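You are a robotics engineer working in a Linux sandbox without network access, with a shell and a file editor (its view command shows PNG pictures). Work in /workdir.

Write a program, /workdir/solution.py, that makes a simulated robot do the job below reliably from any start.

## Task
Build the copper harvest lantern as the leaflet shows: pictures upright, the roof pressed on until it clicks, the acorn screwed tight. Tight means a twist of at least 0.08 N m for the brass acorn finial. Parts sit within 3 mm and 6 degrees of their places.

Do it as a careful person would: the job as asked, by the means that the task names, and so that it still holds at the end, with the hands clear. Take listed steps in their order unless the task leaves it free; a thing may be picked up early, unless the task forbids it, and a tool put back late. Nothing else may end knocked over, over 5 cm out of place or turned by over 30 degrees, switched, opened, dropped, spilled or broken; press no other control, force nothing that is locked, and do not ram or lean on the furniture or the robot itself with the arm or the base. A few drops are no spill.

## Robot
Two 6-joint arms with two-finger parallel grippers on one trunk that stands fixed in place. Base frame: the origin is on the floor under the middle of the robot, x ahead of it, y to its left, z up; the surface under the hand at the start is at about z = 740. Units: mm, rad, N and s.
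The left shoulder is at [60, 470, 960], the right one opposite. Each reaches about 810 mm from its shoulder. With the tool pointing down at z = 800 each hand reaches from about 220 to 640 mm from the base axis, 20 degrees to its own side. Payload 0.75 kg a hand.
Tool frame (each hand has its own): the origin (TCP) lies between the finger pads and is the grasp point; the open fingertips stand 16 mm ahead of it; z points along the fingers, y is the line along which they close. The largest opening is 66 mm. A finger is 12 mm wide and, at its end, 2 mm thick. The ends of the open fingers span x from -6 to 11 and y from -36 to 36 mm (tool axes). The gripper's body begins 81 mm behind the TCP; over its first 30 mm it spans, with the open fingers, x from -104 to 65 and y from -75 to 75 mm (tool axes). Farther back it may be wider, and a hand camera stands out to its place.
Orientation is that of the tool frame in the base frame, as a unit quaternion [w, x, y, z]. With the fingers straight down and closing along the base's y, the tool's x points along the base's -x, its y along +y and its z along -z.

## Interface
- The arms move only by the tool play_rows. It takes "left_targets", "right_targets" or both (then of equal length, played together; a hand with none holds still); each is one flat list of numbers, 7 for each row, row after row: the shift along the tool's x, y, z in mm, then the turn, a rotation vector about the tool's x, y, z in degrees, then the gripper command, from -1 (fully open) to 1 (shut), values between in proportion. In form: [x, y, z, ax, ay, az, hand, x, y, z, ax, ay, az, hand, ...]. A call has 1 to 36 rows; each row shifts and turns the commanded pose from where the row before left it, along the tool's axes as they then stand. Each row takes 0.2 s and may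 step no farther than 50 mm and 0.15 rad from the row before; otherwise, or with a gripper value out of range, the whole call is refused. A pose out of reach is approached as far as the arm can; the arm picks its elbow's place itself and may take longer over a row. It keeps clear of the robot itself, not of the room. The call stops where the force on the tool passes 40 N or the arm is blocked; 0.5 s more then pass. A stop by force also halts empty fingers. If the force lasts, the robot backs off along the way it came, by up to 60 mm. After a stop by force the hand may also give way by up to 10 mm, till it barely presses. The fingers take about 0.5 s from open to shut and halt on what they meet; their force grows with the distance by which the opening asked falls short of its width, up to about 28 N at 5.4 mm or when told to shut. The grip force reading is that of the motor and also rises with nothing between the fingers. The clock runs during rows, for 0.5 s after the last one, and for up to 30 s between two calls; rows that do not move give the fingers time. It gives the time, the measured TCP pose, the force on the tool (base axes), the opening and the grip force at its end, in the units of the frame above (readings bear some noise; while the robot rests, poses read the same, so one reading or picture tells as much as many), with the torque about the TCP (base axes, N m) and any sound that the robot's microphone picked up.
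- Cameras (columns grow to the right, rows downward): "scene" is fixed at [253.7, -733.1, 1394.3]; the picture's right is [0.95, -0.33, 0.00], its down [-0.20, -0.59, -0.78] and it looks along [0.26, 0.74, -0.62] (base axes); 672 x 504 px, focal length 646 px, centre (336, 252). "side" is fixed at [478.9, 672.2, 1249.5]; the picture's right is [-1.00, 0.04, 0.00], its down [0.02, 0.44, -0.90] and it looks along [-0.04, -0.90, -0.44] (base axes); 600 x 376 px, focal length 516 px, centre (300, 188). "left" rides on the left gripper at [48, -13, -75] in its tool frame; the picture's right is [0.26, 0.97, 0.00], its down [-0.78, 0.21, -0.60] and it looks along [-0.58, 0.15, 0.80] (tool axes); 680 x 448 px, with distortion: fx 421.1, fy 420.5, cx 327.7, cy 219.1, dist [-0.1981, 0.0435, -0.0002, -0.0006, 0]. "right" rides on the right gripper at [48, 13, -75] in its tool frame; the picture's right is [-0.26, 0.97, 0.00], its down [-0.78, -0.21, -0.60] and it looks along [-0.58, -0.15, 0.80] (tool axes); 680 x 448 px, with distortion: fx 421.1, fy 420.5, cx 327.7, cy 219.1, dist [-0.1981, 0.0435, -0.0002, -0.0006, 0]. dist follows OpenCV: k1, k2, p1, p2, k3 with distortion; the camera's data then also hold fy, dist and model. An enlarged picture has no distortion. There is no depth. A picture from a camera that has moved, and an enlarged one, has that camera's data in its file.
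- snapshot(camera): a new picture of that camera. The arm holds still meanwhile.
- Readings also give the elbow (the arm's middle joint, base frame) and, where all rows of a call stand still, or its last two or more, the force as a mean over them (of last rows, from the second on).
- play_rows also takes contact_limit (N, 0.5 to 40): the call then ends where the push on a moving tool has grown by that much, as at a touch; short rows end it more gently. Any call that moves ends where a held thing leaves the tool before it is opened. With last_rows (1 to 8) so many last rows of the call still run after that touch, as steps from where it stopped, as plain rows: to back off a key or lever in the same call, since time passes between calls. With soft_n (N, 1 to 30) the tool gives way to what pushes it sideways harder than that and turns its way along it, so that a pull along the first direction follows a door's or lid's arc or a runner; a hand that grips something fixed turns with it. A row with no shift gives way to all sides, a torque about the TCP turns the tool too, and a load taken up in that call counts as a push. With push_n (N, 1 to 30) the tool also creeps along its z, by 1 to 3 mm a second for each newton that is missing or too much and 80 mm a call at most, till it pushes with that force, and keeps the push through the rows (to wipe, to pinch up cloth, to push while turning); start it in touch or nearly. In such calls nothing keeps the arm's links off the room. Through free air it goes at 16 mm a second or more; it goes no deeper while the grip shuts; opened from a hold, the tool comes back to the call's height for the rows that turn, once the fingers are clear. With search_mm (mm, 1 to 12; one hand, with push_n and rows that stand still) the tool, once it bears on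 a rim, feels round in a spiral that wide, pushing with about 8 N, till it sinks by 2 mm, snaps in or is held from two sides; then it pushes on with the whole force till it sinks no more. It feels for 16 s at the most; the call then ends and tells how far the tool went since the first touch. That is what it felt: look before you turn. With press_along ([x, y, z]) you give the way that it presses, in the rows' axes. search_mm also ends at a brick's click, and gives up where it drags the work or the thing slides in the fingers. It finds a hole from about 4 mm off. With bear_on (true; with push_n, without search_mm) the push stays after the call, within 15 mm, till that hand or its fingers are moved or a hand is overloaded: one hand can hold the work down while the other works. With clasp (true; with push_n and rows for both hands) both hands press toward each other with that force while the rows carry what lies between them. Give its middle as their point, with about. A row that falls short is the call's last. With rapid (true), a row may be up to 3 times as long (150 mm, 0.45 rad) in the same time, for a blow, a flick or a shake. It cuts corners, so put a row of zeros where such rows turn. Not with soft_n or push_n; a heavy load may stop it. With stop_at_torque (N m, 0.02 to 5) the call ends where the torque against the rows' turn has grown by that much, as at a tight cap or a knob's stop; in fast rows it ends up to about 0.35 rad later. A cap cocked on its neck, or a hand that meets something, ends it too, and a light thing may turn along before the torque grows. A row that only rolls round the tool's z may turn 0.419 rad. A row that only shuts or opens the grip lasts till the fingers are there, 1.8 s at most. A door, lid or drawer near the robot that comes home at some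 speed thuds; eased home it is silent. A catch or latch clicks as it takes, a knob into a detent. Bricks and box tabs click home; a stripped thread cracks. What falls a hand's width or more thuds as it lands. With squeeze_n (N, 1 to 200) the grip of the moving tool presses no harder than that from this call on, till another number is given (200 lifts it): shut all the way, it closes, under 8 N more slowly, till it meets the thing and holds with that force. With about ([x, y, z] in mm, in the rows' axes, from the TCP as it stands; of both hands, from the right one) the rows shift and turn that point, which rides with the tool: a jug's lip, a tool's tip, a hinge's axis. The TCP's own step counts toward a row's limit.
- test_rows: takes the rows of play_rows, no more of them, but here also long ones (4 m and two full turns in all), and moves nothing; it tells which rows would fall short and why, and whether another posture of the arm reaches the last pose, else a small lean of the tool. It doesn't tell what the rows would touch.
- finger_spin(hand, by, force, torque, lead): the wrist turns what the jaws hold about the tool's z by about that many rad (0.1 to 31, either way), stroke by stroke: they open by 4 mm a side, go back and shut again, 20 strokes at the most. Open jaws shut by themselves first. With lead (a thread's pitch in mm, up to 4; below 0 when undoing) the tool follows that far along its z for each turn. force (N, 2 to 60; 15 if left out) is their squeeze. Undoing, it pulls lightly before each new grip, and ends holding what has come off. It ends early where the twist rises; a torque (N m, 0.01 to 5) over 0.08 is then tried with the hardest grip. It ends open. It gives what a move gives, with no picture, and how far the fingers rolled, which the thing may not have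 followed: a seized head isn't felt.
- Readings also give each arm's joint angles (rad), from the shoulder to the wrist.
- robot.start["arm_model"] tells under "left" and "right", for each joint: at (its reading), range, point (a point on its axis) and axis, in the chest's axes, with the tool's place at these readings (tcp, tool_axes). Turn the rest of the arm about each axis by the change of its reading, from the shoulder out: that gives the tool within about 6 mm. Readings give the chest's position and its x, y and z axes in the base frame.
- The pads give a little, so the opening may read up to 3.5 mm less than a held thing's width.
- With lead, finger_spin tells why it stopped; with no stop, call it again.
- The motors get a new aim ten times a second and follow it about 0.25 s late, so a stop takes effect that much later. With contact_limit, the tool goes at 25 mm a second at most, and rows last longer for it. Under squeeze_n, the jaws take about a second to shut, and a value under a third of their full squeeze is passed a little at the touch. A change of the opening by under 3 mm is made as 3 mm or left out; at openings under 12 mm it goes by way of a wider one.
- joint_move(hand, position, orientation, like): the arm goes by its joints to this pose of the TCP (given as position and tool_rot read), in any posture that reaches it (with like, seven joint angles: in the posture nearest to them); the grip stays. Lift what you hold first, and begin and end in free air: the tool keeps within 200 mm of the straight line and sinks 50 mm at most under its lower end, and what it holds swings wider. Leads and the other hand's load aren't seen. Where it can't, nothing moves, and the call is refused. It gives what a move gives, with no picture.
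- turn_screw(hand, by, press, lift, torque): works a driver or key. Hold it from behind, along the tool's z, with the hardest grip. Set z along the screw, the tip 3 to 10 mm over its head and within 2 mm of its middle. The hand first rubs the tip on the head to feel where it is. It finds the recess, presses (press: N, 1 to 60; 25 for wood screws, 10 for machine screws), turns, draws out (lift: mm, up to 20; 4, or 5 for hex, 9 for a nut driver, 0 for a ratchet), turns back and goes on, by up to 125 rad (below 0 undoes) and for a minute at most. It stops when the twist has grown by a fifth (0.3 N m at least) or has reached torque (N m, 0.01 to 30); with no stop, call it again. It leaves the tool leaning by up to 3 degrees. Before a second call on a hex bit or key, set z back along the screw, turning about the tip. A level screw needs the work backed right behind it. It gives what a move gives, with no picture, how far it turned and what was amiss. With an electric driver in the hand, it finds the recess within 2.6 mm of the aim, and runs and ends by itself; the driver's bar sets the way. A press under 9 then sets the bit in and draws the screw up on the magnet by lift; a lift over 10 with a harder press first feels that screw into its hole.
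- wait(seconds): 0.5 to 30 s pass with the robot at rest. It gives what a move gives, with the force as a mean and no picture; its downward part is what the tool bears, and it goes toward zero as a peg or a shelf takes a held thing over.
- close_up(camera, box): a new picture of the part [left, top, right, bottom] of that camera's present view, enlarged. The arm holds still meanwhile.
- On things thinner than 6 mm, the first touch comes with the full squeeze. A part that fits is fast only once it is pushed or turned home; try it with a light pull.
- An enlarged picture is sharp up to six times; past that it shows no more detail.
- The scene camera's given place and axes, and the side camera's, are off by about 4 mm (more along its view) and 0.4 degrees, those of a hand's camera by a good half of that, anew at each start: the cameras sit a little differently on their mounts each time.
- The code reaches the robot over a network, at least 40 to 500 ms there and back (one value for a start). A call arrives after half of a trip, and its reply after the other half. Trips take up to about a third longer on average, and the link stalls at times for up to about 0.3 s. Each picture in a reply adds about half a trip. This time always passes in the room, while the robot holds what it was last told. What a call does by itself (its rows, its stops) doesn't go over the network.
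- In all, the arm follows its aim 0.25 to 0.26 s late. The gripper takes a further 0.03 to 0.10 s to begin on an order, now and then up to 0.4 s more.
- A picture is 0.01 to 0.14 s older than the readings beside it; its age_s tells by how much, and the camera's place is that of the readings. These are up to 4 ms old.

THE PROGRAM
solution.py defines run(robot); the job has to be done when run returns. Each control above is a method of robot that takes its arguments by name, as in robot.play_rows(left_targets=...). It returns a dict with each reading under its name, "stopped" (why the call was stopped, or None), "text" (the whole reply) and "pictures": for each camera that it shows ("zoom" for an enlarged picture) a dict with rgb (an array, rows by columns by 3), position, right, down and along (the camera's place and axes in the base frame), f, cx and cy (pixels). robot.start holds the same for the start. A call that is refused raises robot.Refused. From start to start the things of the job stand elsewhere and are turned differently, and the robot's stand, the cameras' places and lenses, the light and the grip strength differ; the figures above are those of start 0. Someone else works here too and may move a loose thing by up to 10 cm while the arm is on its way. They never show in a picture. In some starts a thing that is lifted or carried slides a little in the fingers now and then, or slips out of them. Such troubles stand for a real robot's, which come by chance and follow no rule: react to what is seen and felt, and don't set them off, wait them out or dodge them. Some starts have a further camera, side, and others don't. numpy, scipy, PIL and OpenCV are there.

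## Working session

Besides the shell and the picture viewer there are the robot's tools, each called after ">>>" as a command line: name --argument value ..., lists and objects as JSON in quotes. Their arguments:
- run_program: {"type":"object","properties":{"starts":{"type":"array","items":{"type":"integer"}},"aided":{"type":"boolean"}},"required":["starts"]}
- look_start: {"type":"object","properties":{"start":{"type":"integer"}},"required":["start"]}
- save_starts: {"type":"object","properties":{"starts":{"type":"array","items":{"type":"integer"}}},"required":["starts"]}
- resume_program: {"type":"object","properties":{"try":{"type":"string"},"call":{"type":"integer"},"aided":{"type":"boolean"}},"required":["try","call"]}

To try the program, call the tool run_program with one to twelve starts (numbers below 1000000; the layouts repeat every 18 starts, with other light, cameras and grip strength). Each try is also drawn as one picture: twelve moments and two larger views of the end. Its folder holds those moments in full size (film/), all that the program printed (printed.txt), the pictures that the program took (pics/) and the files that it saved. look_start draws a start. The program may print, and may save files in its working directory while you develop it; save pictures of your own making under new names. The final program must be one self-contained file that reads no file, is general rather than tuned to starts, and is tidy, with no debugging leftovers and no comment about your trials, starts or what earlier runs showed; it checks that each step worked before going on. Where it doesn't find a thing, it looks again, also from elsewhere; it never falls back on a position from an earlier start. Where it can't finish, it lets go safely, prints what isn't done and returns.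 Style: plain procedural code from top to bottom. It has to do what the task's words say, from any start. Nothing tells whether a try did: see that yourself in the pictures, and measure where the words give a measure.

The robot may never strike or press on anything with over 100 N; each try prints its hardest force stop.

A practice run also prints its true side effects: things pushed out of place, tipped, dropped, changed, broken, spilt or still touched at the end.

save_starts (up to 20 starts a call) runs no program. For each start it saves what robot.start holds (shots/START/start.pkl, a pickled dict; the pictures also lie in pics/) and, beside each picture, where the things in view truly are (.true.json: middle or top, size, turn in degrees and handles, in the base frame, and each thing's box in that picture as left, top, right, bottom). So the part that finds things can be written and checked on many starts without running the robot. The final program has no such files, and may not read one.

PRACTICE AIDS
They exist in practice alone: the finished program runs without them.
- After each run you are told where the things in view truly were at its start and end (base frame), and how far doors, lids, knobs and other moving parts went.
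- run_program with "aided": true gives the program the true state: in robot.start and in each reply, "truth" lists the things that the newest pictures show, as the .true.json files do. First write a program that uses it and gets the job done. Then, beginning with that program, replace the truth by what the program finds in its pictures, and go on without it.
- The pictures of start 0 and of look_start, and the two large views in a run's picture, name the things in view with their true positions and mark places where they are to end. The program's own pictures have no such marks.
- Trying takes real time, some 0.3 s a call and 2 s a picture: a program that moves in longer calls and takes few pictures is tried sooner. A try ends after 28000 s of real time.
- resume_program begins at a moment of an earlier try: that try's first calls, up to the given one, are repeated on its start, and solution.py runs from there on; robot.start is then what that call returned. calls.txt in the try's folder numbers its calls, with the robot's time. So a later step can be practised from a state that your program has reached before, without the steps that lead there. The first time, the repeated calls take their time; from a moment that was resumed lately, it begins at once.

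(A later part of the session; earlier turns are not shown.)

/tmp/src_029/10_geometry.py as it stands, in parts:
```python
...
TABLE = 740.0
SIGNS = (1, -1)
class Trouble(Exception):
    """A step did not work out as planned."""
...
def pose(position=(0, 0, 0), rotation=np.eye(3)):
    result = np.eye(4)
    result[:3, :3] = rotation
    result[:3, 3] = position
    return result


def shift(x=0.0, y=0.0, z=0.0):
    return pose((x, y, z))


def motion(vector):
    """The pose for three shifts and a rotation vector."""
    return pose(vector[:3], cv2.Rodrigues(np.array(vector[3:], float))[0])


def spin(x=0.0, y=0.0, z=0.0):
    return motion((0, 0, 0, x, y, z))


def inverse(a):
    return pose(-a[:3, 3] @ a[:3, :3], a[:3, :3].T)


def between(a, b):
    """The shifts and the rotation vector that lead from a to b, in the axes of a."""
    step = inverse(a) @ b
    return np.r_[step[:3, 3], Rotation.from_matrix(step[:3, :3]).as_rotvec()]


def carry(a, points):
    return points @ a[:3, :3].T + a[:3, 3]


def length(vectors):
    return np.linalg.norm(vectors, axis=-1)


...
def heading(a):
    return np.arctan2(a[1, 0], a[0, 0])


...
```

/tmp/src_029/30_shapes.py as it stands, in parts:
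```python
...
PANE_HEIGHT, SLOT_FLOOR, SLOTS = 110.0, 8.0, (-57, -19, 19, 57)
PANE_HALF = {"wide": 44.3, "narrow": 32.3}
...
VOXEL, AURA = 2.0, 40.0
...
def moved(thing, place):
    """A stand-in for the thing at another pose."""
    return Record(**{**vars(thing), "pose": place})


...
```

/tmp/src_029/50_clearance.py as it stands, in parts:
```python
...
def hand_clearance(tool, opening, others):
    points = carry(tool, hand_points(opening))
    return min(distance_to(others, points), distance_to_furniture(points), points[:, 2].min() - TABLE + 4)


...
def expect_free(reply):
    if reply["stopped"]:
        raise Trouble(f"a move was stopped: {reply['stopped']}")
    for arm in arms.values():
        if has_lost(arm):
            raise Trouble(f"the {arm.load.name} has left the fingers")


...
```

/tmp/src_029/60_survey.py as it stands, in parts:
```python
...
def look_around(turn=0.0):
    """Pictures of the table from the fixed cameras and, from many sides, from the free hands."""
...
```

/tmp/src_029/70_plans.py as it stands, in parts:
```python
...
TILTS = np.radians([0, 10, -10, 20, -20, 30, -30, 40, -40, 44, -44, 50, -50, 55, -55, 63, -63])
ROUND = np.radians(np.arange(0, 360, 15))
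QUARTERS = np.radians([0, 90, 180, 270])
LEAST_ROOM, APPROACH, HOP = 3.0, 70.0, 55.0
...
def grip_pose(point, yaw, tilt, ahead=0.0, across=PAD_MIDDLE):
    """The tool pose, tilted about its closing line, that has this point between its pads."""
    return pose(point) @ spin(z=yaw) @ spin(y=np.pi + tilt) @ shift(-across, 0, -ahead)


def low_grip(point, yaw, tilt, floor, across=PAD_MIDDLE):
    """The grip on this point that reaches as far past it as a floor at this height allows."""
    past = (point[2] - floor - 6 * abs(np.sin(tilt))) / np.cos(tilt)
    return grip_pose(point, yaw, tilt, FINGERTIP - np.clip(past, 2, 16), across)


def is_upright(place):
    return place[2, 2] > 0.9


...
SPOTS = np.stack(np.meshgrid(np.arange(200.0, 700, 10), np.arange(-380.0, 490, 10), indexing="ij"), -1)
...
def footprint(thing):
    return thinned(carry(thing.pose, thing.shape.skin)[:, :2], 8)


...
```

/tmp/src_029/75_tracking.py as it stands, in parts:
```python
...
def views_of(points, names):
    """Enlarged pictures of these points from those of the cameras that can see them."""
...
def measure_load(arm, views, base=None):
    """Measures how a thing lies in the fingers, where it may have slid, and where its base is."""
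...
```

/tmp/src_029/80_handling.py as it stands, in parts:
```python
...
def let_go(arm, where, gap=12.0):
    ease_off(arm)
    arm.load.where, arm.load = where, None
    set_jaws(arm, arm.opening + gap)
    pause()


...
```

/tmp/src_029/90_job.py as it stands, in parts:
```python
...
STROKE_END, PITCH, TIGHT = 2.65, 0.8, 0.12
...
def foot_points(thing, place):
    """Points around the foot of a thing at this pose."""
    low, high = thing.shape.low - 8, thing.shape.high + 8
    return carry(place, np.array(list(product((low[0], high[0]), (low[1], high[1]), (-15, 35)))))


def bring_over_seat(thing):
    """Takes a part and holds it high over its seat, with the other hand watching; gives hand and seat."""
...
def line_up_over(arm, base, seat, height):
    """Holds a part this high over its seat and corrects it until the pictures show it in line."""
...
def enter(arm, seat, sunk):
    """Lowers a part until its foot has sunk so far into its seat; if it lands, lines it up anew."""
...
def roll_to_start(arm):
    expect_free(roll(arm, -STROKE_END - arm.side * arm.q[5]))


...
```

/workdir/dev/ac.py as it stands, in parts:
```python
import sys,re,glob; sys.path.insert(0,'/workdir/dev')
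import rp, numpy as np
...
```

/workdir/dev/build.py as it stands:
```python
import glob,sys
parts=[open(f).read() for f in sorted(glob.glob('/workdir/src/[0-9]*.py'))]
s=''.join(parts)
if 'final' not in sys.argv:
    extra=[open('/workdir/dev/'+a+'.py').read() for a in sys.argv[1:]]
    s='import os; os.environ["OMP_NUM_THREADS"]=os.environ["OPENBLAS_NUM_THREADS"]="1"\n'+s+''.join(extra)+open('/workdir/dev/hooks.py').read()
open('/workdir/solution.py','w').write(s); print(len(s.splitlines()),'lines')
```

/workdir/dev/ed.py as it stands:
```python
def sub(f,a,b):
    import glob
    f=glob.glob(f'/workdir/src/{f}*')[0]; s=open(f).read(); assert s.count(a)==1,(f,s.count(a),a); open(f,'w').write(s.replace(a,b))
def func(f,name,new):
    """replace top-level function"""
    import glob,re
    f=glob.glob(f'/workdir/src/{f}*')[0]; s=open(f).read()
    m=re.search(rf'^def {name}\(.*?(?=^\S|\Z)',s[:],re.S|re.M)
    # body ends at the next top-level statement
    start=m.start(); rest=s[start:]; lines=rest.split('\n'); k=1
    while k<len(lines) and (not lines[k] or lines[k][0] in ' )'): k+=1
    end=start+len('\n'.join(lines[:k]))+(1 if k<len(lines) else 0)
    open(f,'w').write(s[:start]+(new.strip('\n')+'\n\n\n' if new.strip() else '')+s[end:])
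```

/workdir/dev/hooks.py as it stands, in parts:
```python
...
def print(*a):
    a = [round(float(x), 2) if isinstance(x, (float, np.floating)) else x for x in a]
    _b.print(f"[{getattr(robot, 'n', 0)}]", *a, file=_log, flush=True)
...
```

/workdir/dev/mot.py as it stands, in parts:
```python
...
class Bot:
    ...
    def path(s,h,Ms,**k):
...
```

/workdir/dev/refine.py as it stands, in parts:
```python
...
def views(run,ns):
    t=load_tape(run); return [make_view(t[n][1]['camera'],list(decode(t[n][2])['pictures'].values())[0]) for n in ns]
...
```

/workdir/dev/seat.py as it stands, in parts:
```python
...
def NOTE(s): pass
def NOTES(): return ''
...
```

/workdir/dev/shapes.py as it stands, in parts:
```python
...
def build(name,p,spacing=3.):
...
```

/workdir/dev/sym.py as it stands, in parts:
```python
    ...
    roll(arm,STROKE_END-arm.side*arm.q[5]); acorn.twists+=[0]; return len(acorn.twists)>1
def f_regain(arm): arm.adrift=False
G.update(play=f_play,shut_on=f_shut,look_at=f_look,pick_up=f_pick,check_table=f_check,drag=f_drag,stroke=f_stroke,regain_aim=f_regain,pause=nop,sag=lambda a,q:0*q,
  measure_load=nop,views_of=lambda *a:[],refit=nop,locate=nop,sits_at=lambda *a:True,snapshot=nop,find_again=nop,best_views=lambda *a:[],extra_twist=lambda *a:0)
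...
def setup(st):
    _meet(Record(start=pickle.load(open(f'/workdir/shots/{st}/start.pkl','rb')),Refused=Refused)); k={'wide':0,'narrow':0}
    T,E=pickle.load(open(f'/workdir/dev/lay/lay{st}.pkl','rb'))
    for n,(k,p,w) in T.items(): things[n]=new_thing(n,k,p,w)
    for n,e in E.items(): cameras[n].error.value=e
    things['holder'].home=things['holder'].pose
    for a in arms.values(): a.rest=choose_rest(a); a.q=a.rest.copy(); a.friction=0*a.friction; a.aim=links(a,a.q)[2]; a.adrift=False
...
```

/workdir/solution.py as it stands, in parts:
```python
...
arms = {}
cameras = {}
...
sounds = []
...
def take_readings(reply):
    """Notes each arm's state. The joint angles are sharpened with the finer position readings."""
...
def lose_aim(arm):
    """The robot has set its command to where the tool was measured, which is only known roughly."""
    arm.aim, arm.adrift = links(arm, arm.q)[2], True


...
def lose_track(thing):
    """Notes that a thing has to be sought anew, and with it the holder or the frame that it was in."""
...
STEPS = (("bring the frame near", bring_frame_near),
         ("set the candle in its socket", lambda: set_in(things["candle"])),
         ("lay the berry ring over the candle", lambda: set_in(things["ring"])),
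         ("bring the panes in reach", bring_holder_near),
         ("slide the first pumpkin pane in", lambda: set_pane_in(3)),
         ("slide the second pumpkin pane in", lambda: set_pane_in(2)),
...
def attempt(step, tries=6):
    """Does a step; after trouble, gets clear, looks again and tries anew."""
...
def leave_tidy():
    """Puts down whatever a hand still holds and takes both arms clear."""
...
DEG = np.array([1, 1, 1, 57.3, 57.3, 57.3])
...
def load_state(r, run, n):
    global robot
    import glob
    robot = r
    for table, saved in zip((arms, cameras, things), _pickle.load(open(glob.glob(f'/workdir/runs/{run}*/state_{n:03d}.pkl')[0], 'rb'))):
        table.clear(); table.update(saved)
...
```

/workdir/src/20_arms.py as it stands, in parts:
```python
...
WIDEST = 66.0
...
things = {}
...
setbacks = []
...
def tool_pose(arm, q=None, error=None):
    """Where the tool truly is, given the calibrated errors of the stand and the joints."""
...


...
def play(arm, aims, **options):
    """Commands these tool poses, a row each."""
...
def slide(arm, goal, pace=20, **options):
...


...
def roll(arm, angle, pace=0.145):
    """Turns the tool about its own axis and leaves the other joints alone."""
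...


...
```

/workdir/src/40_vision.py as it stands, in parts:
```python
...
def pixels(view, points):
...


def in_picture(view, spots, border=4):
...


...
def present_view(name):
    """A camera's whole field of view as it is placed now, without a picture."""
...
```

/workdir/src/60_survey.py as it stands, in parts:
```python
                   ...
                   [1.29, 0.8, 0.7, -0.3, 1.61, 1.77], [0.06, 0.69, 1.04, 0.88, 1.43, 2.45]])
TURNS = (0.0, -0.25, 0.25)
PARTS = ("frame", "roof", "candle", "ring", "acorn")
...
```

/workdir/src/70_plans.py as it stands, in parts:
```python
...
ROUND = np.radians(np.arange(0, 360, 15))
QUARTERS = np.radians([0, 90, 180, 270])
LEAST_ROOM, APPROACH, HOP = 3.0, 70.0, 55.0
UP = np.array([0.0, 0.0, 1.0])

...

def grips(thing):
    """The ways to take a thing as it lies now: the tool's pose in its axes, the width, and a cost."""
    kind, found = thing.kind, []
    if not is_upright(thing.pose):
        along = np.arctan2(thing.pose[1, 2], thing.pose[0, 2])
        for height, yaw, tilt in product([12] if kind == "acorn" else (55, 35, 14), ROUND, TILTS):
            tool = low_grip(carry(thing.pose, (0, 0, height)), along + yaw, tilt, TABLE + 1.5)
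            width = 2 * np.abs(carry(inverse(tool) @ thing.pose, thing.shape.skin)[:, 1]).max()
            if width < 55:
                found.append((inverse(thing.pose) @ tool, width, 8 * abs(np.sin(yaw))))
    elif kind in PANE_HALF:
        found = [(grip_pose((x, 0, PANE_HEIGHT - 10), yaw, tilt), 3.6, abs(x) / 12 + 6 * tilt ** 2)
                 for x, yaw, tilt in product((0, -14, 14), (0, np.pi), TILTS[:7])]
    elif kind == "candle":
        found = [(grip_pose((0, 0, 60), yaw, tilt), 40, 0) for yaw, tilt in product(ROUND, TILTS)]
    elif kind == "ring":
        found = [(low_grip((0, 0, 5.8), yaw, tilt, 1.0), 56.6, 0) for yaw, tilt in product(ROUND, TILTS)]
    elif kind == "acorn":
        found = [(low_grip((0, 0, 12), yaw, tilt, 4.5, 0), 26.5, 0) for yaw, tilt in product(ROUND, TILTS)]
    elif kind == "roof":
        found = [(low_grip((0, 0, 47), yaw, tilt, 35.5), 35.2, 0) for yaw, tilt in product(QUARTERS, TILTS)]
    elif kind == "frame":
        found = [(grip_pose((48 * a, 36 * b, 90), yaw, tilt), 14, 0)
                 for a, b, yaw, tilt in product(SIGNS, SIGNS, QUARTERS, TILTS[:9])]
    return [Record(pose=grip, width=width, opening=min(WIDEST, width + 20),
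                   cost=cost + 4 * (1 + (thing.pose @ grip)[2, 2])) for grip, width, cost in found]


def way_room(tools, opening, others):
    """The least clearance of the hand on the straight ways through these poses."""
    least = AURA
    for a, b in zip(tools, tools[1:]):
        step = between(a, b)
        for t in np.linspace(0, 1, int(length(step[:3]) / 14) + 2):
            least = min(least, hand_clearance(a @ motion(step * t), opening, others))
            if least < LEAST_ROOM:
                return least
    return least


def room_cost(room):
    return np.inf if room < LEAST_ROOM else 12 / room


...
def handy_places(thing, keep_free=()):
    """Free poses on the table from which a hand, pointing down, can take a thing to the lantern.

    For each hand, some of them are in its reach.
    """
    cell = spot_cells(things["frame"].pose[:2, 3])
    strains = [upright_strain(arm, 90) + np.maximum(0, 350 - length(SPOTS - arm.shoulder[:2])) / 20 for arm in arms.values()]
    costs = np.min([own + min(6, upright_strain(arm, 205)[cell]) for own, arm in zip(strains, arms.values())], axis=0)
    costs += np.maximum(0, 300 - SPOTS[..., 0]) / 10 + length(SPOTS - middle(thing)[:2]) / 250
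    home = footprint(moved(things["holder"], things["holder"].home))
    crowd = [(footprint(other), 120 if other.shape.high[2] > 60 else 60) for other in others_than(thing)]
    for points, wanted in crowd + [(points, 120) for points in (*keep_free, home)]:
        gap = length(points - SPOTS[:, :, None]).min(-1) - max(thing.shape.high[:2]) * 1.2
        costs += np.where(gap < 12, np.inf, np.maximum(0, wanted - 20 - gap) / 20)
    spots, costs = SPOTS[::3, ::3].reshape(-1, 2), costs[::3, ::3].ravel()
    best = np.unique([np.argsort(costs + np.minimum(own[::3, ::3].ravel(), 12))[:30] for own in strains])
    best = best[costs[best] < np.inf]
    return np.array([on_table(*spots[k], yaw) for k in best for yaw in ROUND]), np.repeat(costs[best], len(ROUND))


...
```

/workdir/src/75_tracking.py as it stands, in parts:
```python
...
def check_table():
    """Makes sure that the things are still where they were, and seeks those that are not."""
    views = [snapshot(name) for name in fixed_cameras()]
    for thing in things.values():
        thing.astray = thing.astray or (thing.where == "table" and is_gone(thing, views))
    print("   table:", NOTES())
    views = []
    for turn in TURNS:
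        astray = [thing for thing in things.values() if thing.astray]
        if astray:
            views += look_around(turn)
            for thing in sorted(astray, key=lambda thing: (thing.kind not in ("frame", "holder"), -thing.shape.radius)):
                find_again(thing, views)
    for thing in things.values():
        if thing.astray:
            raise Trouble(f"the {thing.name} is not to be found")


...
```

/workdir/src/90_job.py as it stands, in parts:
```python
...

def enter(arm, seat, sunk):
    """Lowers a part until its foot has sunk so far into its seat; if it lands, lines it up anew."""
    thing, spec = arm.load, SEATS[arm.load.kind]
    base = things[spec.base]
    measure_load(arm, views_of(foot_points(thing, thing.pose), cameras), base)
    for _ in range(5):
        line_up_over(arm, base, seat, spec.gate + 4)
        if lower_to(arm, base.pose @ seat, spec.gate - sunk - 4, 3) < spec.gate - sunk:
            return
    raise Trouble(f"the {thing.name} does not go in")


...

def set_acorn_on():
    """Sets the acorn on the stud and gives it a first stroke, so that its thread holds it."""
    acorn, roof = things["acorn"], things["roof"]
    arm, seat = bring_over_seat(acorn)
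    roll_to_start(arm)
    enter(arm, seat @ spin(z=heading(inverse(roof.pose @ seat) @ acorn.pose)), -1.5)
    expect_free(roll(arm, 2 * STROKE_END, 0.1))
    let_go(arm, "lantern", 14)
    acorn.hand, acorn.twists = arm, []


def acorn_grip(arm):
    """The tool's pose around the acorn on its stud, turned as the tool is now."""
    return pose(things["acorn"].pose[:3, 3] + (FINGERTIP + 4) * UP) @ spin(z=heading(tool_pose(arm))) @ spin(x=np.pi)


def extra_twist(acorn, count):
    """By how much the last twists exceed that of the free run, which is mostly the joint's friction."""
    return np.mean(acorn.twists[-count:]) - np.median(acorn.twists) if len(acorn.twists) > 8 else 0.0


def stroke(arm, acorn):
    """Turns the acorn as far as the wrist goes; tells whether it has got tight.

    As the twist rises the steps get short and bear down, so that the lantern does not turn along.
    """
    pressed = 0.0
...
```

```bash
cd /workdir && python3 - <<'EOF'
import sys; sys.path.insert(0,'/workdir/dev')
from ed import *
sub('60','TURNS = (0.0, -0.25, 0.25)','TURNS = (0.0, -0.3, -0.85, 0.25)')
sub('60','        views += look_around(turn)\n','        views = views[-14:] + look_around(turn)\n')
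sub('75','            views += look_around(turn)\n','            views = views[-14:] + look_around(turn)\n')
func('70','grips','''
def grips(thing):
    """The ways to take a thing as it lies now, each with the tool's pose in its axes, the width and a cost.

    A lying thing may be taken askew, and then turns square between the pads: the grip's start differs from its pose.
    """
    kind, found = thing.kind, []
    if not is_upright(thing.pose):
        along, width, back = np.arctan2(thing.pose[1, 2], thing.pose[0, 2]), 2 * thing.shape.high[0], inverse(thing.pose)
        for height, yaw, skew, tilt in product([12] if kind == "acorn" else (55, 35, 14), (0, np.pi), SKEWS, TILTS):
            start, square = (back @ low_grip(carry(thing.pose, (0, 0, height)), along + yaw + turn, tilt, TABLE + 1.5)
                             for turn in (skew, 0))
            span = 2 * np.abs(carry(inverse(start), thing.shape.skin)[:, 1]).max() if kind == "acorn" else width / np.cos(skew)
            found.append(Record(start=start, pose=square, width=width, opening=min(WIDEST, span + 20),
                                cost=8 * abs(skew) + 4 * (1 + (thing.pose @ start)[2, 2])))
        return [grip for grip in found if kind in ("acorn", "candle")]
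    if kind in PANE_HALF:
        found = [(grip_pose((x, 0, PANE_HEIGHT - 10), yaw, tilt), 3.6, abs(x) / 12 + 6 * tilt ** 2)
                 for x, yaw, tilt in product((0, -14, 14), (0, np.pi), TILTS[:7])]
    elif kind == "candle":
        found = [(grip_pose((0, 0, 60), yaw, tilt), 40, 0) for yaw, tilt in product(ROUND, TILTS)]
    elif kind == "ring":
        found = [(low_grip((0, 0, 5.8), yaw, tilt, 1.0), 56.6, 0) for yaw, tilt in product(ROUND, TILTS)]
    elif kind == "acorn":
        found = [(low_grip((0, 0, 12), yaw, tilt, 4.5, 0), 26.5, 0) for yaw, tilt in product(ROUND, TILTS)]
    elif kind == "roof":
        found = [(low_grip((0, 0, 47), yaw, tilt, 35.5), 35.2, 0) for yaw, tilt in product(QUARTERS, TILTS)]
    elif kind == "frame":
        found = [(grip_pose((48 * a, 36 * b, 90), yaw, tilt), 14, 0)
                 for a, b, yaw, tilt in product(SIGNS, SIGNS, QUARTERS, TILTS[:9])]
    return [Record(start=grip, pose=grip, width=width, opening=min(WIDEST, width + 20),
                   cost=cost + 4 * (1 + (thing.pose @ grip)[2, 2])) for grip, width, cost in found]
''')
EOF
grep -n "grip\.pose\|grip = \|\.grip\b" src/*.py
```

```text
src/70_plans.py:93:            tool, grip = tool_pose(arm), Record(pose=inverse(thing.held), width=arm.opening)
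src/70_plans.py:97:        take = thing.pose @ grip.pose
src/70_plans.py:116:        puts = goals @ way.grip.pose
src/70_plans.py:126:            way.room = way_room([way.near, way.take, shift(z=20) @ way.take, way.above], way.grip.opening, others)
src/70_plans.py:128:            put = goals[k] @ way.grip.pose
src/70_plans.py:129:            room = way_room([put, shift(z=entry) @ put], min(WIDEST, way.grip.width + 10), others)
src/70_plans.py:144:            cost += room_cost(way_room([way.near, way.take], way.grip.opening, others_than(handle)))
src/70_plans.py:145:            cost += room_cost(way_room(tools + [leave], way.grip.opening, others))
src/80_handling.py:30:    arm, thing, grip = plan.arm, plan.thing, plan.grip
src/80_handling.py:35:    close = pose(32 * unit((plan.near - plan.take)[:3, 3])) @ thing.pose @ grip.pose
src/80_handling.py:39:    take = thing.pose @ grip.pose
src/80_handling.py:45:    thing.held, thing.width = motion(miss * (1, 0, 1, 0, 1, 0)) @ inverse(grip.pose), arm.opening
src/80_handling.py:122:    print("aside", thing.name, plan.arm.name, TILT(plan.take), TILT(plan.goal @ plan.grip.pose), plan.goal[:3, 3], plan.cost)
src/90_job.py:100:    busy = [shift(z=height) @ plan.goal @ spin(z=yaw) @ plan.grip.pose
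src/90_job.py:186:    grip = inverse(roof.pose) @ tool
```

```bash
cd /workdir && python3 - <<'EOF'
import sys; sys.path.insert(0,'/workdir/dev')
from ed import *
func('70','grips','''
def new_grip(thing, place, width, cost=0.0, start=None, span=None):
    """A way to take a thing: the tool's pose in its axes once it is held, and before the fingers shut."""
    start = place if start is None else start
    return Record(pose=place, start=start, width=width, opening=min(WIDEST, (span or width) + 20),
                  cost=cost + 4 * (1 + (thing.pose @ start)[2, 2]))


def lying_grips(thing):
    """The ways to take a round thing that lies on its side. Taken askew, it turns square between the pads."""
    along, back = np.arctan2(thing.pose[1, 2], thing.pose[0, 2]), inverse(thing.pose)
    heights = {"acorn": [12], "candle": [55, 35, 14]}.get(thing.kind, [])
    for height, yaw, skew, tilt in product(heights, (0, np.pi), SKEWS, TILTS):
        start, square = (back @ low_grip(carry(thing.pose, (0, 0, height)), along + yaw + turn, tilt, TABLE + 1.5)
                         for turn in (skew, 0))
        skin = carry(inverse(start), thing.shape.skin)
        span = 2 * np.abs(skin[np.abs(skin[:, 0]) < 18, 1]).max()
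        if span < 55:
            yield new_grip(thing, square, 2 * thing.shape.high[0], 6 * abs(skew), start, span)


def grips(thing):
    """The ways to take a thing as it rests now."""
    if not is_upright(thing.pose):
        return lying_grips(thing)
    if thing.kind in PANE_HALF:
        return [new_grip(thing, grip_pose((x, 0, PANE_HEIGHT - 10), yaw, tilt), 3.6, abs(x) / 12 + 6 * tilt ** 2)
                for x, yaw, tilt in product((0, -14, 14), (0, np.pi), TILTS[:7])]
    if thing.kind == "frame":
        return [new_grip(thing, grip_pose((48 * a, 36 * b, 90), yaw, tilt), 14)
                for a, b, yaw, tilt in product(SIGNS, SIGNS, QUARTERS, TILTS[:9])]
    if thing.kind == "roof":
        return [new_grip(thing, low_grip((0, 0, 47), yaw, tilt, 35.5), 35.2) for yaw, tilt in product(QUARTERS, TILTS)]
    if thing.kind == "candle":
        return [new_grip(thing, grip_pose((0, 0, 60), yaw, tilt), 40) for yaw, tilt in product(ROUND, TILTS)]
    if thing.kind == "ring":
        return [new_grip(thing, low_grip((0, 0, 5.8), yaw, tilt, 1.0), 56.6) for yaw, tilt in product(ROUND, TILTS)]
    return [new_grip(thing, low_grip((0, 0, 12), yaw, tilt, 4.5, 0), 26.5) for yaw, tilt in product(ROUND, TILTS)]
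''')
sub('70','QUARTERS = np.radians([0, 90, 180, 270])\n','QUARTERS = np.radians([0, 90, 180, 270])\nSKEWS = np.radians([0, 15, -15, 30, -30, 45, -45])\n')
sub('70','        take = thing.pose @ grip.pose\n','        take = thing.pose @ grip.start\n')
sub('80','@ thing.pose @ grip.pose\n    expect_free(slide(arm, close))','@ thing.pose @ grip.start\n    expect_free(slide(arm, close))')
sub('80','    take = thing.pose @ grip.pose\n','    take = thing.pose @ grip.start\n')
func('70','way_room','''
def way_room(tools, opening, others):
    """The least clearance of the hand on the straight ways through these poses.

    After repeated setbacks, the margins in the shapes count as room too.
    """
    least, leeway = AURA, min(6, 2 * len(setbacks[1:]))
    for a, b in zip(tools, tools[1:]):
        step = between(a, b)
        for t in np.linspace(0, 1, int(length(step[:3]) / 14) + 2):
            least = min(least, hand_clearance(a @ motion(step * t), opening, others) + leeway)
            if least < LEAST_ROOM:
                return least
    return least
''')
sub('70','''    home = footprint(moved(''','''    scene = present_view("scene")
    costs += 4 * ~in_picture(scene, pixels(scene, np.insert(SPOTS, 2, TABLE, axis=-1)), 40)
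    home = footprint(moved(''')
sub('70','''For each hand, some of them are in its reach.''','''For each hand, some of them are in its reach. Those in the scene camera's view come first.''')
sub('90','''def enter(arm, seat, sunk):''','''def enter(arm, seat, sunk, hover=4):''')
sub('90','''line_up_over(arm, base, seat, spec.gate + 4)''','''line_up_over(arm, base, seat, spec.gate + hover)''')
func('90','set_acorn_on','''
def set_acorn_on():
    """Sets the acorn on the stud and gives it a first stroke, bearing down a little so that its thread takes."""
    acorn, roof = things["acorn"], things["roof"]
    arm, seat = bring_over_seat(acorn)
    roll_to_start(arm)
    seat = seat @ spin(z=heading(inverse(roof.pose @ seat) @ acorn.pose))
    for _ in range(5):
        enter(arm, seat, -1.5, 8)
        measure_load(arm, views_of(foot_points(acorn, acorn.pose), cameras), roof)
        print("   landed", between(roof.pose @ seat, acorn.pose) * DEG)
        if length(between(roof.pose @ seat, acorn.pose)[:2]) < 1.5:
            break
        expect_free(slide(arm, shift(z=10) @ tool_pose(arm), 4, free=False))
    else:
        raise Trouble("the acorn does not land on the stud")
    landed, press = acorn.pose[2, 3], 3.0
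    for _ in range(5):
        expect_free(play(arm, [arm.aim @ shift(z=press)]))
        expect_free(roll(arm, 0.4 * STROKE_END, 0.1))
        press = 2.5 * (acorn.pose[2, 3] > landed + 0.2)
        NOTE(f"{acorn.pose[2, 3] - landed:.1f}")
    print("   started", NOTES())
    let_go(arm, "lantern", 14)
    acorn.hand, acorn.twists = arm, []
''')
EOF
sed -i "s/^G.update(play=f_play,/G.update(present_view=f_view,play=f_play,/; s/^def f_regain(arm)/def f_view(name):\n    p=G['START']['pictures'][name]; return Record(pose=picture_pose(p),focal=np.array([p['f']]*2),centre=np.array([p['cx'],p['cy']]),size=np.array(p['rgb'].shape[1::-1]))\ndef f_regain(arm)/; s/^    _meet(Record(start=pickle.load(open(f'\/workdir\/shots\/{st}\/start.pkl','rb')),Refused=Refused))/    G['START']=pickle.load(open(f'\/workdir\/shots\/{st}\/start.pkl','rb')); _meet(Record(start=G['START'],Refused=Refused))/" dev/sym.py
(python3 dev/sym.py 0 8 > /tmp/s1.txt 2>&1 &); python3 dev/sym.py 9 17 2>&1 | cut -c1-200; sleep 15; cut -c1-200 /tmp/s1.txt
```

```text
9 9 ok   38s [280. -90.] aside 3  lower_to<set_in<set_pane_in:frame
10 10 ok   25s [280. -30.] aside 3 
11 11 ok   35s [280. -30.] aside 3 
12 12 ok   17s [290. 200.] aside 1 
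13 13 ok   23s [280. -30.] aside 2 
14 14 ok   16s [290. -30.] aside 1 
15 15 ok   20s [280. -30.] aside 1 
16 16 ok   17s [370. -90.] aside 1 
17 17 ok   24s [290. -30.] aside 2 
0 0 ok   17s [290. -30.] aside 1 
1 1 ok   24s [300. -20.] aside 2 
2 2 ok   28s [280. -40.] aside 3 
3 3 ok   17s [280. -30.] aside 1 
4 4 ok   20s [280. -30.] aside 2 
5 5 ok   21s [290. -20.] aside 2 
6 6 ok   23s [280. -30.] aside 3 
7 7 ok   22s [280. -10.] aside 2 
8 8 ok   20s [290. -20.] aside 3 
```

```bash
cd /workdir && cat > dev/x_c.py <<'EOF'
def resumed(r, RUN, N, first, lost=None):
    load_state(r, RUN, N); take_readings(r.start); sounds.append('heard: snap')
    for c in cameras.values(): c.table = c.table.astype(np.float32)
    if lost:
        lose_track(things[lost])
        for a in arms.values(): lose_aim(a); a.asked = WIDEST
    try:
        for name, step in STEPS[first:]: print('STEP', name); attempt(step)
        print('built')
    except Trouble as t: print('Giving up', t)
    leave_tidy()
def run(r): resumed(r, *ARGS)
EOF
cat > dev/mk.sh <<'EOF'
#!/bin/bash
# dev/mk.sh "'029_start25',545,10"  -> solution.py that resumes
echo "ARGS=($1)" > /workdir/dev/x_args.py; python3 /workdir/dev/build.py keep x_c x_args
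EOF
chmod +x dev/mk.sh; dev/mk.sh "'029_start28',673,10,'acorn'"
```

```text
2301 lines
```

>>> resume_program --try "029_start28" --call 685

```text
start 28: the program ran to its end; ended at 1608 s after 324 calls; force stops 0; side effects: none; picture: runs/030_start28/film.png
truly, at the start (base frame, mm): copper lantern frame middle [550.0, -1.0, 804.0], turned -77.0 degrees; slim flameless candle middle [424.0, 32.0, 787.0], turned 144.0 degrees; red berry ring middle [435.0, 136.0, 746.0], turned -27.0 degrees; wide pumpkin pane middle [481.0, -189.0, 803.0], turned -75.0 degrees; wide pumpkin pane middle [407.0, -209.0, 803.0], turned -75.0 degrees; narrow leaf pane middle [444.0, -199.0, 803.0], turned -75.0 degrees; narrow leaf pane middle [371.0, -219.0, 803.0], turned -75.0 degrees; copper lantern roof middle [504.0, 331.0, 772.0], turned -144.0 degrees; brass acorn finial middle [358.0, -66.0, 752.0], turned -127.0 degrees; pane holder middle [428.0, -203.0, 752.0], turned -75.0 degrees
truly, at the end (base frame, mm): copper lantern frame middle [293.0, -32.0, 804.0], turned -84.0 degrees; slim flameless candle middle [293.0, -31.0, 803.0], turned 66.0 degrees; red berry ring middle [293.0, -32.0, 768.0], turned -165.0 degrees; wide pumpkin pane middle [257.0, -35.0, 811.0], turned 96.0 degrees; wide pumpkin pane middle [329.0, -28.0, 811.0], turned -84.0 degrees; narrow leaf pane middle [298.0, -79.0, 811.0], turned 6.0 degrees; narrow leaf pane middle [288.0, 17.0, 811.0], turned 6.0 degrees; copper lantern roof middle [293.0, -32.0, 894.0], turned 96.0 degrees; brass acorn finial middle [293.0, -32.0, 936.0], turned 155.0 degrees
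```

```bash
cd /workdir && grep -v "look \|   base\|   load\|stroke" runs/030_start28/log.txt | cut -c1-150; dev/mk.sh "'029_start25',545,10"
```

```text
[0] STEP screw the acorn on tight
[2]    table: frame 106 0.88 | holde 320 0.94
[33]    seated acorn [ 1.41  1.66 -0.15 -0.   -0.01  0.04] 0.08 0.07 1.91
[33]    find again acorn 0.94 [ 538.75 -498.83  754.3 ] table
[33] aside acorn right 40 57 [ 500. -350.  740.] 8.41
[51]    took 25.8 [ 0.5  -0.34 -0.35  0.12  0.02 -0.1 ]
[60]    set down [ 0.29 -0.81  1.53 -0.16 -0.24 -0.05]
[68] acorn right 0 2.91
[91]    took 25.5 [ 0.67 -0.96  0.08  0.06  0.28  0.19]
[104]    over [-0.01 -0.33  0.04 -0.17 -0.16  0.01]
[105]    lower 4.0 [-0.66  1.07  5.73 -0.03 -0.12  0.13] [ 2.4  3.2 -0.4] ['heard: snap']
[108]    landed [ 0.34  0.1   5.08 -0.22 -0.68  0.29]
[118]    started -0.6 | -0.8 | -1.1 | -1.2 | -1.5
[324]    find again frame 0.71 [289.57 -35.73 741.1 ] table
[324]    lantern moved [-2.   -0.64 -0.17 -0.01  0.08 -5.49]
[324]    seated acorn [-0.43  0.5   0.33 -0.2   0.01 -0.12] 0.71 0.70 0.97
[324] built
[324] cpu 18
2301 lines
```

>>> resume_program --try "029_start25" --call 545

```text
start 25: the program ran to its end; ended at 1574 s after 375 calls; force stops 0; side effects: none; picture: runs/031_start25/film.png
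truly, at the start (base frame, mm): copper lantern frame middle [331.0, 145.0, 804.0], turned 14.0 degrees; slim flameless candle middle [593.0, 433.0, 787.0], turned 77.0 degrees; red berry ring middle [382.0, 301.0, 746.0], turned -141.0 degrees; wide pumpkin pane middle [531.0, -104.0, 803.0], turned -124.0 degrees; wide pumpkin pane middle [468.0, -61.0, 803.0], turned -124.0 degrees; narrow leaf pane middle [499.0, -82.0, 803.0], turned -124.0 degrees; narrow leaf pane middle [437.0, -39.0, 803.0], turned -124.0 degrees; copper lantern roof middle [554.0, 260.0, 772.0], turned -117.0 degrees; brass acorn finial middle [597.0, 118.0, 752.0], turned -15.0 degrees; large orange stacking pumpkin middle [530.0, -1000.0, 762.0], turned -90.0 degrees
truly, at the end (base frame, mm): copper lantern frame middle [289.0, -27.0, 804.0], turned 9.0 degrees; slim flameless candle middle [289.0, -28.0, 803.0], turned -90.0 degrees; red berry ring middle [289.0, -28.0, 768.0], turned 91.0 degrees; wide pumpkin pane middle [284.0, 9.0, 811.0], turned -171.0 degrees; wide pumpkin pane middle [294.0, -62.0, 811.0], turned -171.0 degrees; narrow leaf pane middle [337.0, -20.0, 811.0], turned -81.0 degrees; narrow leaf pane middle [241.0, -34.0, 811.0], turned -81.0 degrees; copper lantern roof middle [289.0, -27.0, 894.0], turned -171.0 degrees; brass acorn finial middle [289.0, -27.0, 936.0], turned -19.0 degrees
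```

```bash
cd /workdir && grep -v "look \|stroke" runs/031_start25/log.txt | cut -c1-130; (timeout 570 python3 dev/ev.py 2>&1 | tail -20 | cut -c1-160)
```

```text
[0] STEP screw the acorn on tight
[2]    table: frame 106 0.95 | holde 315 0.90 | acorn 75 0.91
[2] aside acorn left 30 30 [508.5  174.72 754.3 ] 7.35
[24]    took 25.5 [ 0.64  0.41  1.47 -0.14 -0.29  0.37]
[29]    load [ 0.22  0.13  0.49 -0.97 -1.85  0.73] 0.7 right 0.62 left 0.71 0.68 1.21 | 0.75 1.06
[31]    set down [-0.4   2.97 -1.15 -0.26  0.35  0.53]
[41] aside acorn left 40 57 [500. 160. 740.] 9.61
[59]    took 25.8 [-0.07 -0.25  0.84 -0.01  0.21  0.08]
[64]    load [-0.4  -0.55  0.84 -1.08  0.8  -0.77] 0.72 scene 0.74 left 0.62 0.65 1.16 | 0.69 1.05
[67]    set down [ 0.81  0.34  1.4   0.2  -0.28 -0.17]
[76] acorn left 0 4.58
[93]    took 25.6 [ 1.12  0.48 -0.8  -0.06  0.07 -0.16]
[100]    base [ 0.62 -0.1  -0.2   0.2   0.23  0.1 ] 0.82 0.81 1.00
[100]    load [-0.1  -0.43  2.81 -1.55 -0.26 -0.  ] 0.74 right 0.64 left 0.75 side 0.65 0.52 1.88 | 0.72 1.05
[110]    base [-0.1   0.17  0.06  0.02 -0.07  0.21] 0.79 0.78 1.05
[110]    load [ 0.4   0.35 -1.82  0.66 -0.71 -0.02] 0.68 right 0.61 left 0.71 side 0.58 0.64 1.19 | 0.70 1.02
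[110]    over [ 1.15 -0.14 -3.16  0.4  -1.03 -0.25]
[121]    base [-0.1   0.09  0.11  0.06 -0.13 -0.13] 0.84 0.84 1.02
[121]    load [ 0.17 -0.64  0.43 -0.45  0.03  0.  ] 0.73 scene 0.69 right 0.62 left 0.70 side 0.67 0.74 1.09
[121]    over [ 0.93  0.06  0.51 -0.07 -0.13  0.03]
[132]    base [-0.05 -0.09 -0.    0.03  0.02 -0.01] 0.84 0.84 1.02
[132]    load [-0.05  0.84 -0.24  0.72  0.24 -0.01] 0.71 scene 0.69 right 0.60 left 0.67 side 0.64 0.74 1.02
[132]    over [-0.94  1.03  1.83  1.    0.28  0.1 ]
[142]    base [ 0.37 -0.08 -0.2  -0.06  0.11  0.19] 0.77 0.77 1.00
[142]    load [-0.34 -0.36 -0.28 -0.34 -0.07  0.  ] 0.69 right 0.56 left 0.72 side 0.62 0.72 0.96
[142]    over [-0.63  0.6  -3.2  -0.37 -0.02 -0.1 ]
[143]    lower 4.0 [-0.05  0.03  5.32  0.37 -0.05  0.1 ] [-1.2  1.7 -2.9] ['heard: snap']
[147]    base [-0.1   0.06  0.24  0.05 -0.16 -0.14] 0.84 0.83 1.02
[147]    load [ 0.28 -0.12  0.48 -1.41 -0.35  0.01] 0.7 scene 0.69 right 0.58 left 0.69 side 0.62 0.68 1.17 | 0.74 0.98
[147]    landed [ 0.04 -0.23  5.58 -0.93 -0.51  0.24]
[157]    started -0.2 | -0.5 | -0.8 | -1.2 | -1.2
[375]    find again frame 0.82 [285.79 -30.52 740.1 ] table
[375]    lantern moved [ 0.53  6.11 -1.11  0.1  -0.07 -4.63]
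[375]    seated acorn [ 0.41  0.21 -0.13  0.07  0.08 -0.07] 0.76 0.87 1.01 | 0.71 1.01
[375] built
[375] cpu 30
Traceback (most recent call last):
  File "/workdir/dev/ev.py", line 14, in <module>
    for st in eval(sys.argv[1]):
                   ~~~~~~~~^^^
IndexError: list index out of range
```

```bash
cd /workdir && sed -n 1,40p dev/ev.py | cut -c1-200; (timeout 570 python3 dev/ev.py "range(9)" > /tmp/e1.txt 2>&1 &) ; timeout 570 python3 dev/ev.py "range(9,18)" 2>&1 | tail -20 | cut -c1-160; sleep 10; cut -c1-160 /tmp/e1.txt
```

```text
from rp import *
KEY={'frame':'frame','roof':'roof','holder':'holder','candle':'candle','ring':'ring','acorn':'finial'}
def check(st):
    T=truth(st%18); out=[]; d=[]
    for n,t in things.items():
        c=[x for x in T if (x['name'].split()[-1]==KEY.get(t.kind) or x['name'].startswith(t.kind))]
        if not c: continue
        x=min(c,key=lambda x:length(np.array(x['centre'])-middle(t))); e=(middle(t)-x['centre'])[:2]
        ey=(np.degrees(heading(t.pose))-x['yaw']+90)%180-90 if t.shape.turns else 0
        d.append((t.kind,e,ey))
    m=np.median([e for _,e,_ in d],0)
    return f'n={len(things)} off{m} '+' '.join(f'{k[:3]}{length(e-m):.1f}'+(f'/{y:.1f}' if y else '') for k,e,y in d)
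if __name__=='__main__':
  for st in eval(sys.argv[1]):
    t=time.time(); fixed,moving=old_survey(st)
    log=[]; views=settle_survey(fixed+moving)
    for v in views: v.play.sigma=v.play.sigma*5
    fit(views,[],list(things.values()),(1.5,1.2))
    for v in views: v.play.sigma=v.play.sigma/5
    print(st,round(time.time()-t),'s',len(fixed),*log,check(st))
    print('   agree %.2f'%min([agreement(best_views(t,views),[t]) for t in things.values()]),'play',np.sort([length(v.play.value/v.play.sigma) for v in views])[-3:].round(1),flush=True)
    pickle.dump(({n:(t.kind,t.pose,t.where) for n,t in things.items()},{k:c.error.value for k,c in cameras.items()}),open(f'/tmp/lay{st}.pkl','wb'))
    pickle.dump([(v.camera.name,v.q,v.pose,v.camera.mount,v.camera.error.value) for v in views if v.camera.name in arms],open(f'/tmp/vw{st}.pkl','wb'))
Traceback (most recent call last):
  File "/workdir/dev/ev.py", line 17, in <module>
    for v in views: v.play.sigma=v.play.sigma*5
             ^^^^^
TypeError: 'NoneType' object is not iterable
Traceback (most recent call last):
  File "/workdir/dev/ev.py", line 17, in <module>
    for v in views: v.play.sigma=v.play.sigma*5
             ^^^^^
TypeError: 'NoneType' object is not iterable
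```

```bash
cd /workdir && sed -i 's/log=\[\]; views=settle_survey(fixed+moving)/log=[]; views=fixed+moving; settle_survey(views)/; /pickle.dump/d' dev/ev.py; (timeout 570 python3 dev/ev.py "range(9)" > /tmp/e1.txt 2>&1 &) ; timeout 570 python3 dev/ev.py "range(9,18)" > /tmp/e2.txt 2>&1; sleep 15; cat /tmp/e1.txt /tmp/e2.txt | paste - - | cut -c1-190
```

```text
0 16 s 2 n=10 off[-5.9   2.62] fra0.6/0.6 roo1.1/-0.3 hol0.5/-0.3 wid0.2/-0.3 wid0.5/-0.3 nar0.2/-0.1 nar0.5/-0.1 can0.8 rin0.9 aco1.2	   agree 0.81 play [2.6 2.8 2.9]
1 15 s 2 n=10 off[-2.69  0.26] fra0.7/0.1 roo0.8/-0.3 hol1.9/-0.2 wid0.3/-0.3 wid0.9/-0.1 nar1.1/-0.3 nar0.5/-0.0 can1.6 rin1.5 aco1.6	   agree 0.71 play [1.5 1.7 1.7]
2 17 s 2 n=10 off[ 2.33 -1.76] fra0.0/-0.4 roo1.0/-0.1 hol0.5/0.2 wid0.5/0.4 wid0.8/0.2 nar0.6/0.4 nar0.2/0.3 can0.7 rin0.2 aco1.3	   agree 0.74 play [2.6 2.8 3.1]
3 19 s 2 n=10 off[3.24 0.99] fra1.7/0.0 roo1.3/-0.1 hol1.8/0.3 wid0.7/0.1 wid1.2/0.6 nar0.4/0.3 nar1.1/-0.2 can0.3 rin0.7 aco0.3	   agree 0.80 play [2.4 2.7 2.8]
4 13 s 2 n=10 off[ 0.1  -2.67] fra0.2/0.4 roo0.5/-0.1 hol0.3/-0.5 wid0.5/-0.4 wid1.1/-0.4 nar0.2/-0.1 nar0.8/-0.4 can0.5 rin0.7 aco0.9	   agree 0.77 play [1.8 2.  2.2]
5 15 s 2 n=10 off[-3.92 -1.61] fra0.3/0.1 roo1.5/-0.1 hol0.6/-0.0 wid0.5/-0.1 wid0.6/0.1 nar0.0/-0.0 nar0.2/0.0 can0.5 rin1.3 aco1.1	   agree 0.75 play [1.7 1.8 2. ]
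6 16 s 2 n=10 off[ 4.7  -0.01] fra0.8/0.5 roo0.7/0.4 hol0.6/0.5 wid0.1/0.5 wid0.6/0.5 nar0.2/0.4 nar0.5/0.4 can0.1 rin0.8 aco1.6	   agree 0.81 play [1.9 1.9 2.9]
7 13 s 2 n=10 off[-2.2   2.99] fra0.3/0.0 roo0.7/0.3 hol0.6/-0.3 wid0.2/-0.1 wid0.2/-0.2 nar0.7/-0.2 nar0.8/-0.1 can1.5 rin1.3 aco1.0	   agree 0.78 play [1.4 1.4 1.5]
8 14 s 2 n=10 off[-3.91  0.62] fra0.4/-0.1 roo0.5/0.2 hol2.0/0.4 wid0.1/0.5 wid0.1/0.4 nar0.0/0.6 nar0.2/0.5 can0.7 rin0.2 aco0.5	   agree 0.74 play [1.7 2.3 2.3]
9 18 s 2 n=10 off[1.31 1.93] fra0.8/0.1 roo0.3/0.4 hol0.3/-0.4 wid0.5/-0.3 wid0.2/-0.5 nar0.3/-0.3 nar0.3/-0.3 can0.2 rin0.9 aco1.4	   agree 0.82 play [1.1 1.2 1.8]
10 16 s 2 n=10 off[-1.91  0.02] fra0.3/-0.3 roo1.4/-0.1 hol0.8/0.0 wid0.5/0.2 wid0.1/0.0 nar0.3/0.2 nar0.6/0.1 can1.0 rin0.8 aco0.9	   agree 0.73 play [1.8 1.9 3.2]
11 18 s 2 n=10 off[-2.42  1.35] fra0.4/0.4 roo1.1/0.1 hol0.2/-0.5 wid0.3/-0.4 wid0.2/-0.4 nar0.0/-0.4 nar0.5/-0.4 can0.7 rin0.9 aco0.8	   agree 0.75 play [2.7 2.7 3. ]
12 19 s 2 n=10 off[-1.63 -1.47] fra0.7/0.1 hol0.2/0.2 wid0.1/0.2 wid0.9/0.1 nar0.2/0.2 nar0.1/0.2 roo1.2/-0.6 can1.3 rin1.8 aco0.7	   agree 0.68 play [2.1 2.1 2.1]
13 13 s 2 n=10 off[-1.15  0.38] fra0.5/0.1 roo0.7/0.2 hol1.0/0.4 wid0.4/0.4 wid0.2/0.4 nar0.6/0.3 nar0.4/0.4 can0.2 rin1.1 aco1.4	   agree 0.83 play [2.2 2.3 2.3]
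14 15 s 2 n=10 off[-5.4   4.48] fra0.2/0.5 roo1.2/-0.0 hol2.5/0.3 wid0.7/0.3 wid0.3/0.5 nar0.5/0.6 nar0.8/0.6 can1.1 rin0.4 aco1.9	   agree 0.86 play [6.  6.3 8.6]
15 13 s 2 n=10 off[ 1.39 -2.24] fra1.2/-0.5 roo1.4/0.1 hol0.2/-0.2 wid0.6/-0.2 wid0.1/-0.1 nar0.4/-0.1 nar0.4/-0.1 can0.1 rin0.5 aco0.8	   agree 0.82 play [1.9 1.9 2.9]
16 17 s 2 n=10 off[3.17 0.93] fra0.2/-0.4 roo0.5/0.3 hol0.7/-0.2 wid0.7/0.3 wid0.3/-0.1 nar0.3/-0.0 nar0.3/-0.4 can0.2 rin0.4 aco1.0	   agree 0.80 play [3.6 3.6 4. ]
17 16 s 2 n=10 off[ 2.19 -0.65] fra0.5/-0.3 roo0.6/0.3 hol1.6/-0.6 wid0.6/-0.4 wid0.3/-0.7 nar0.7/-0.5 nar0.9/-0.5 can0.3 rin1.3 aco1.5	   agree 0.73 play [1.4 1.5 1.8]
```

```bash
cd /workdir && python3 dev/build.py keep && cp -r src /tmp/src_032
```

```text
2288 lines
```

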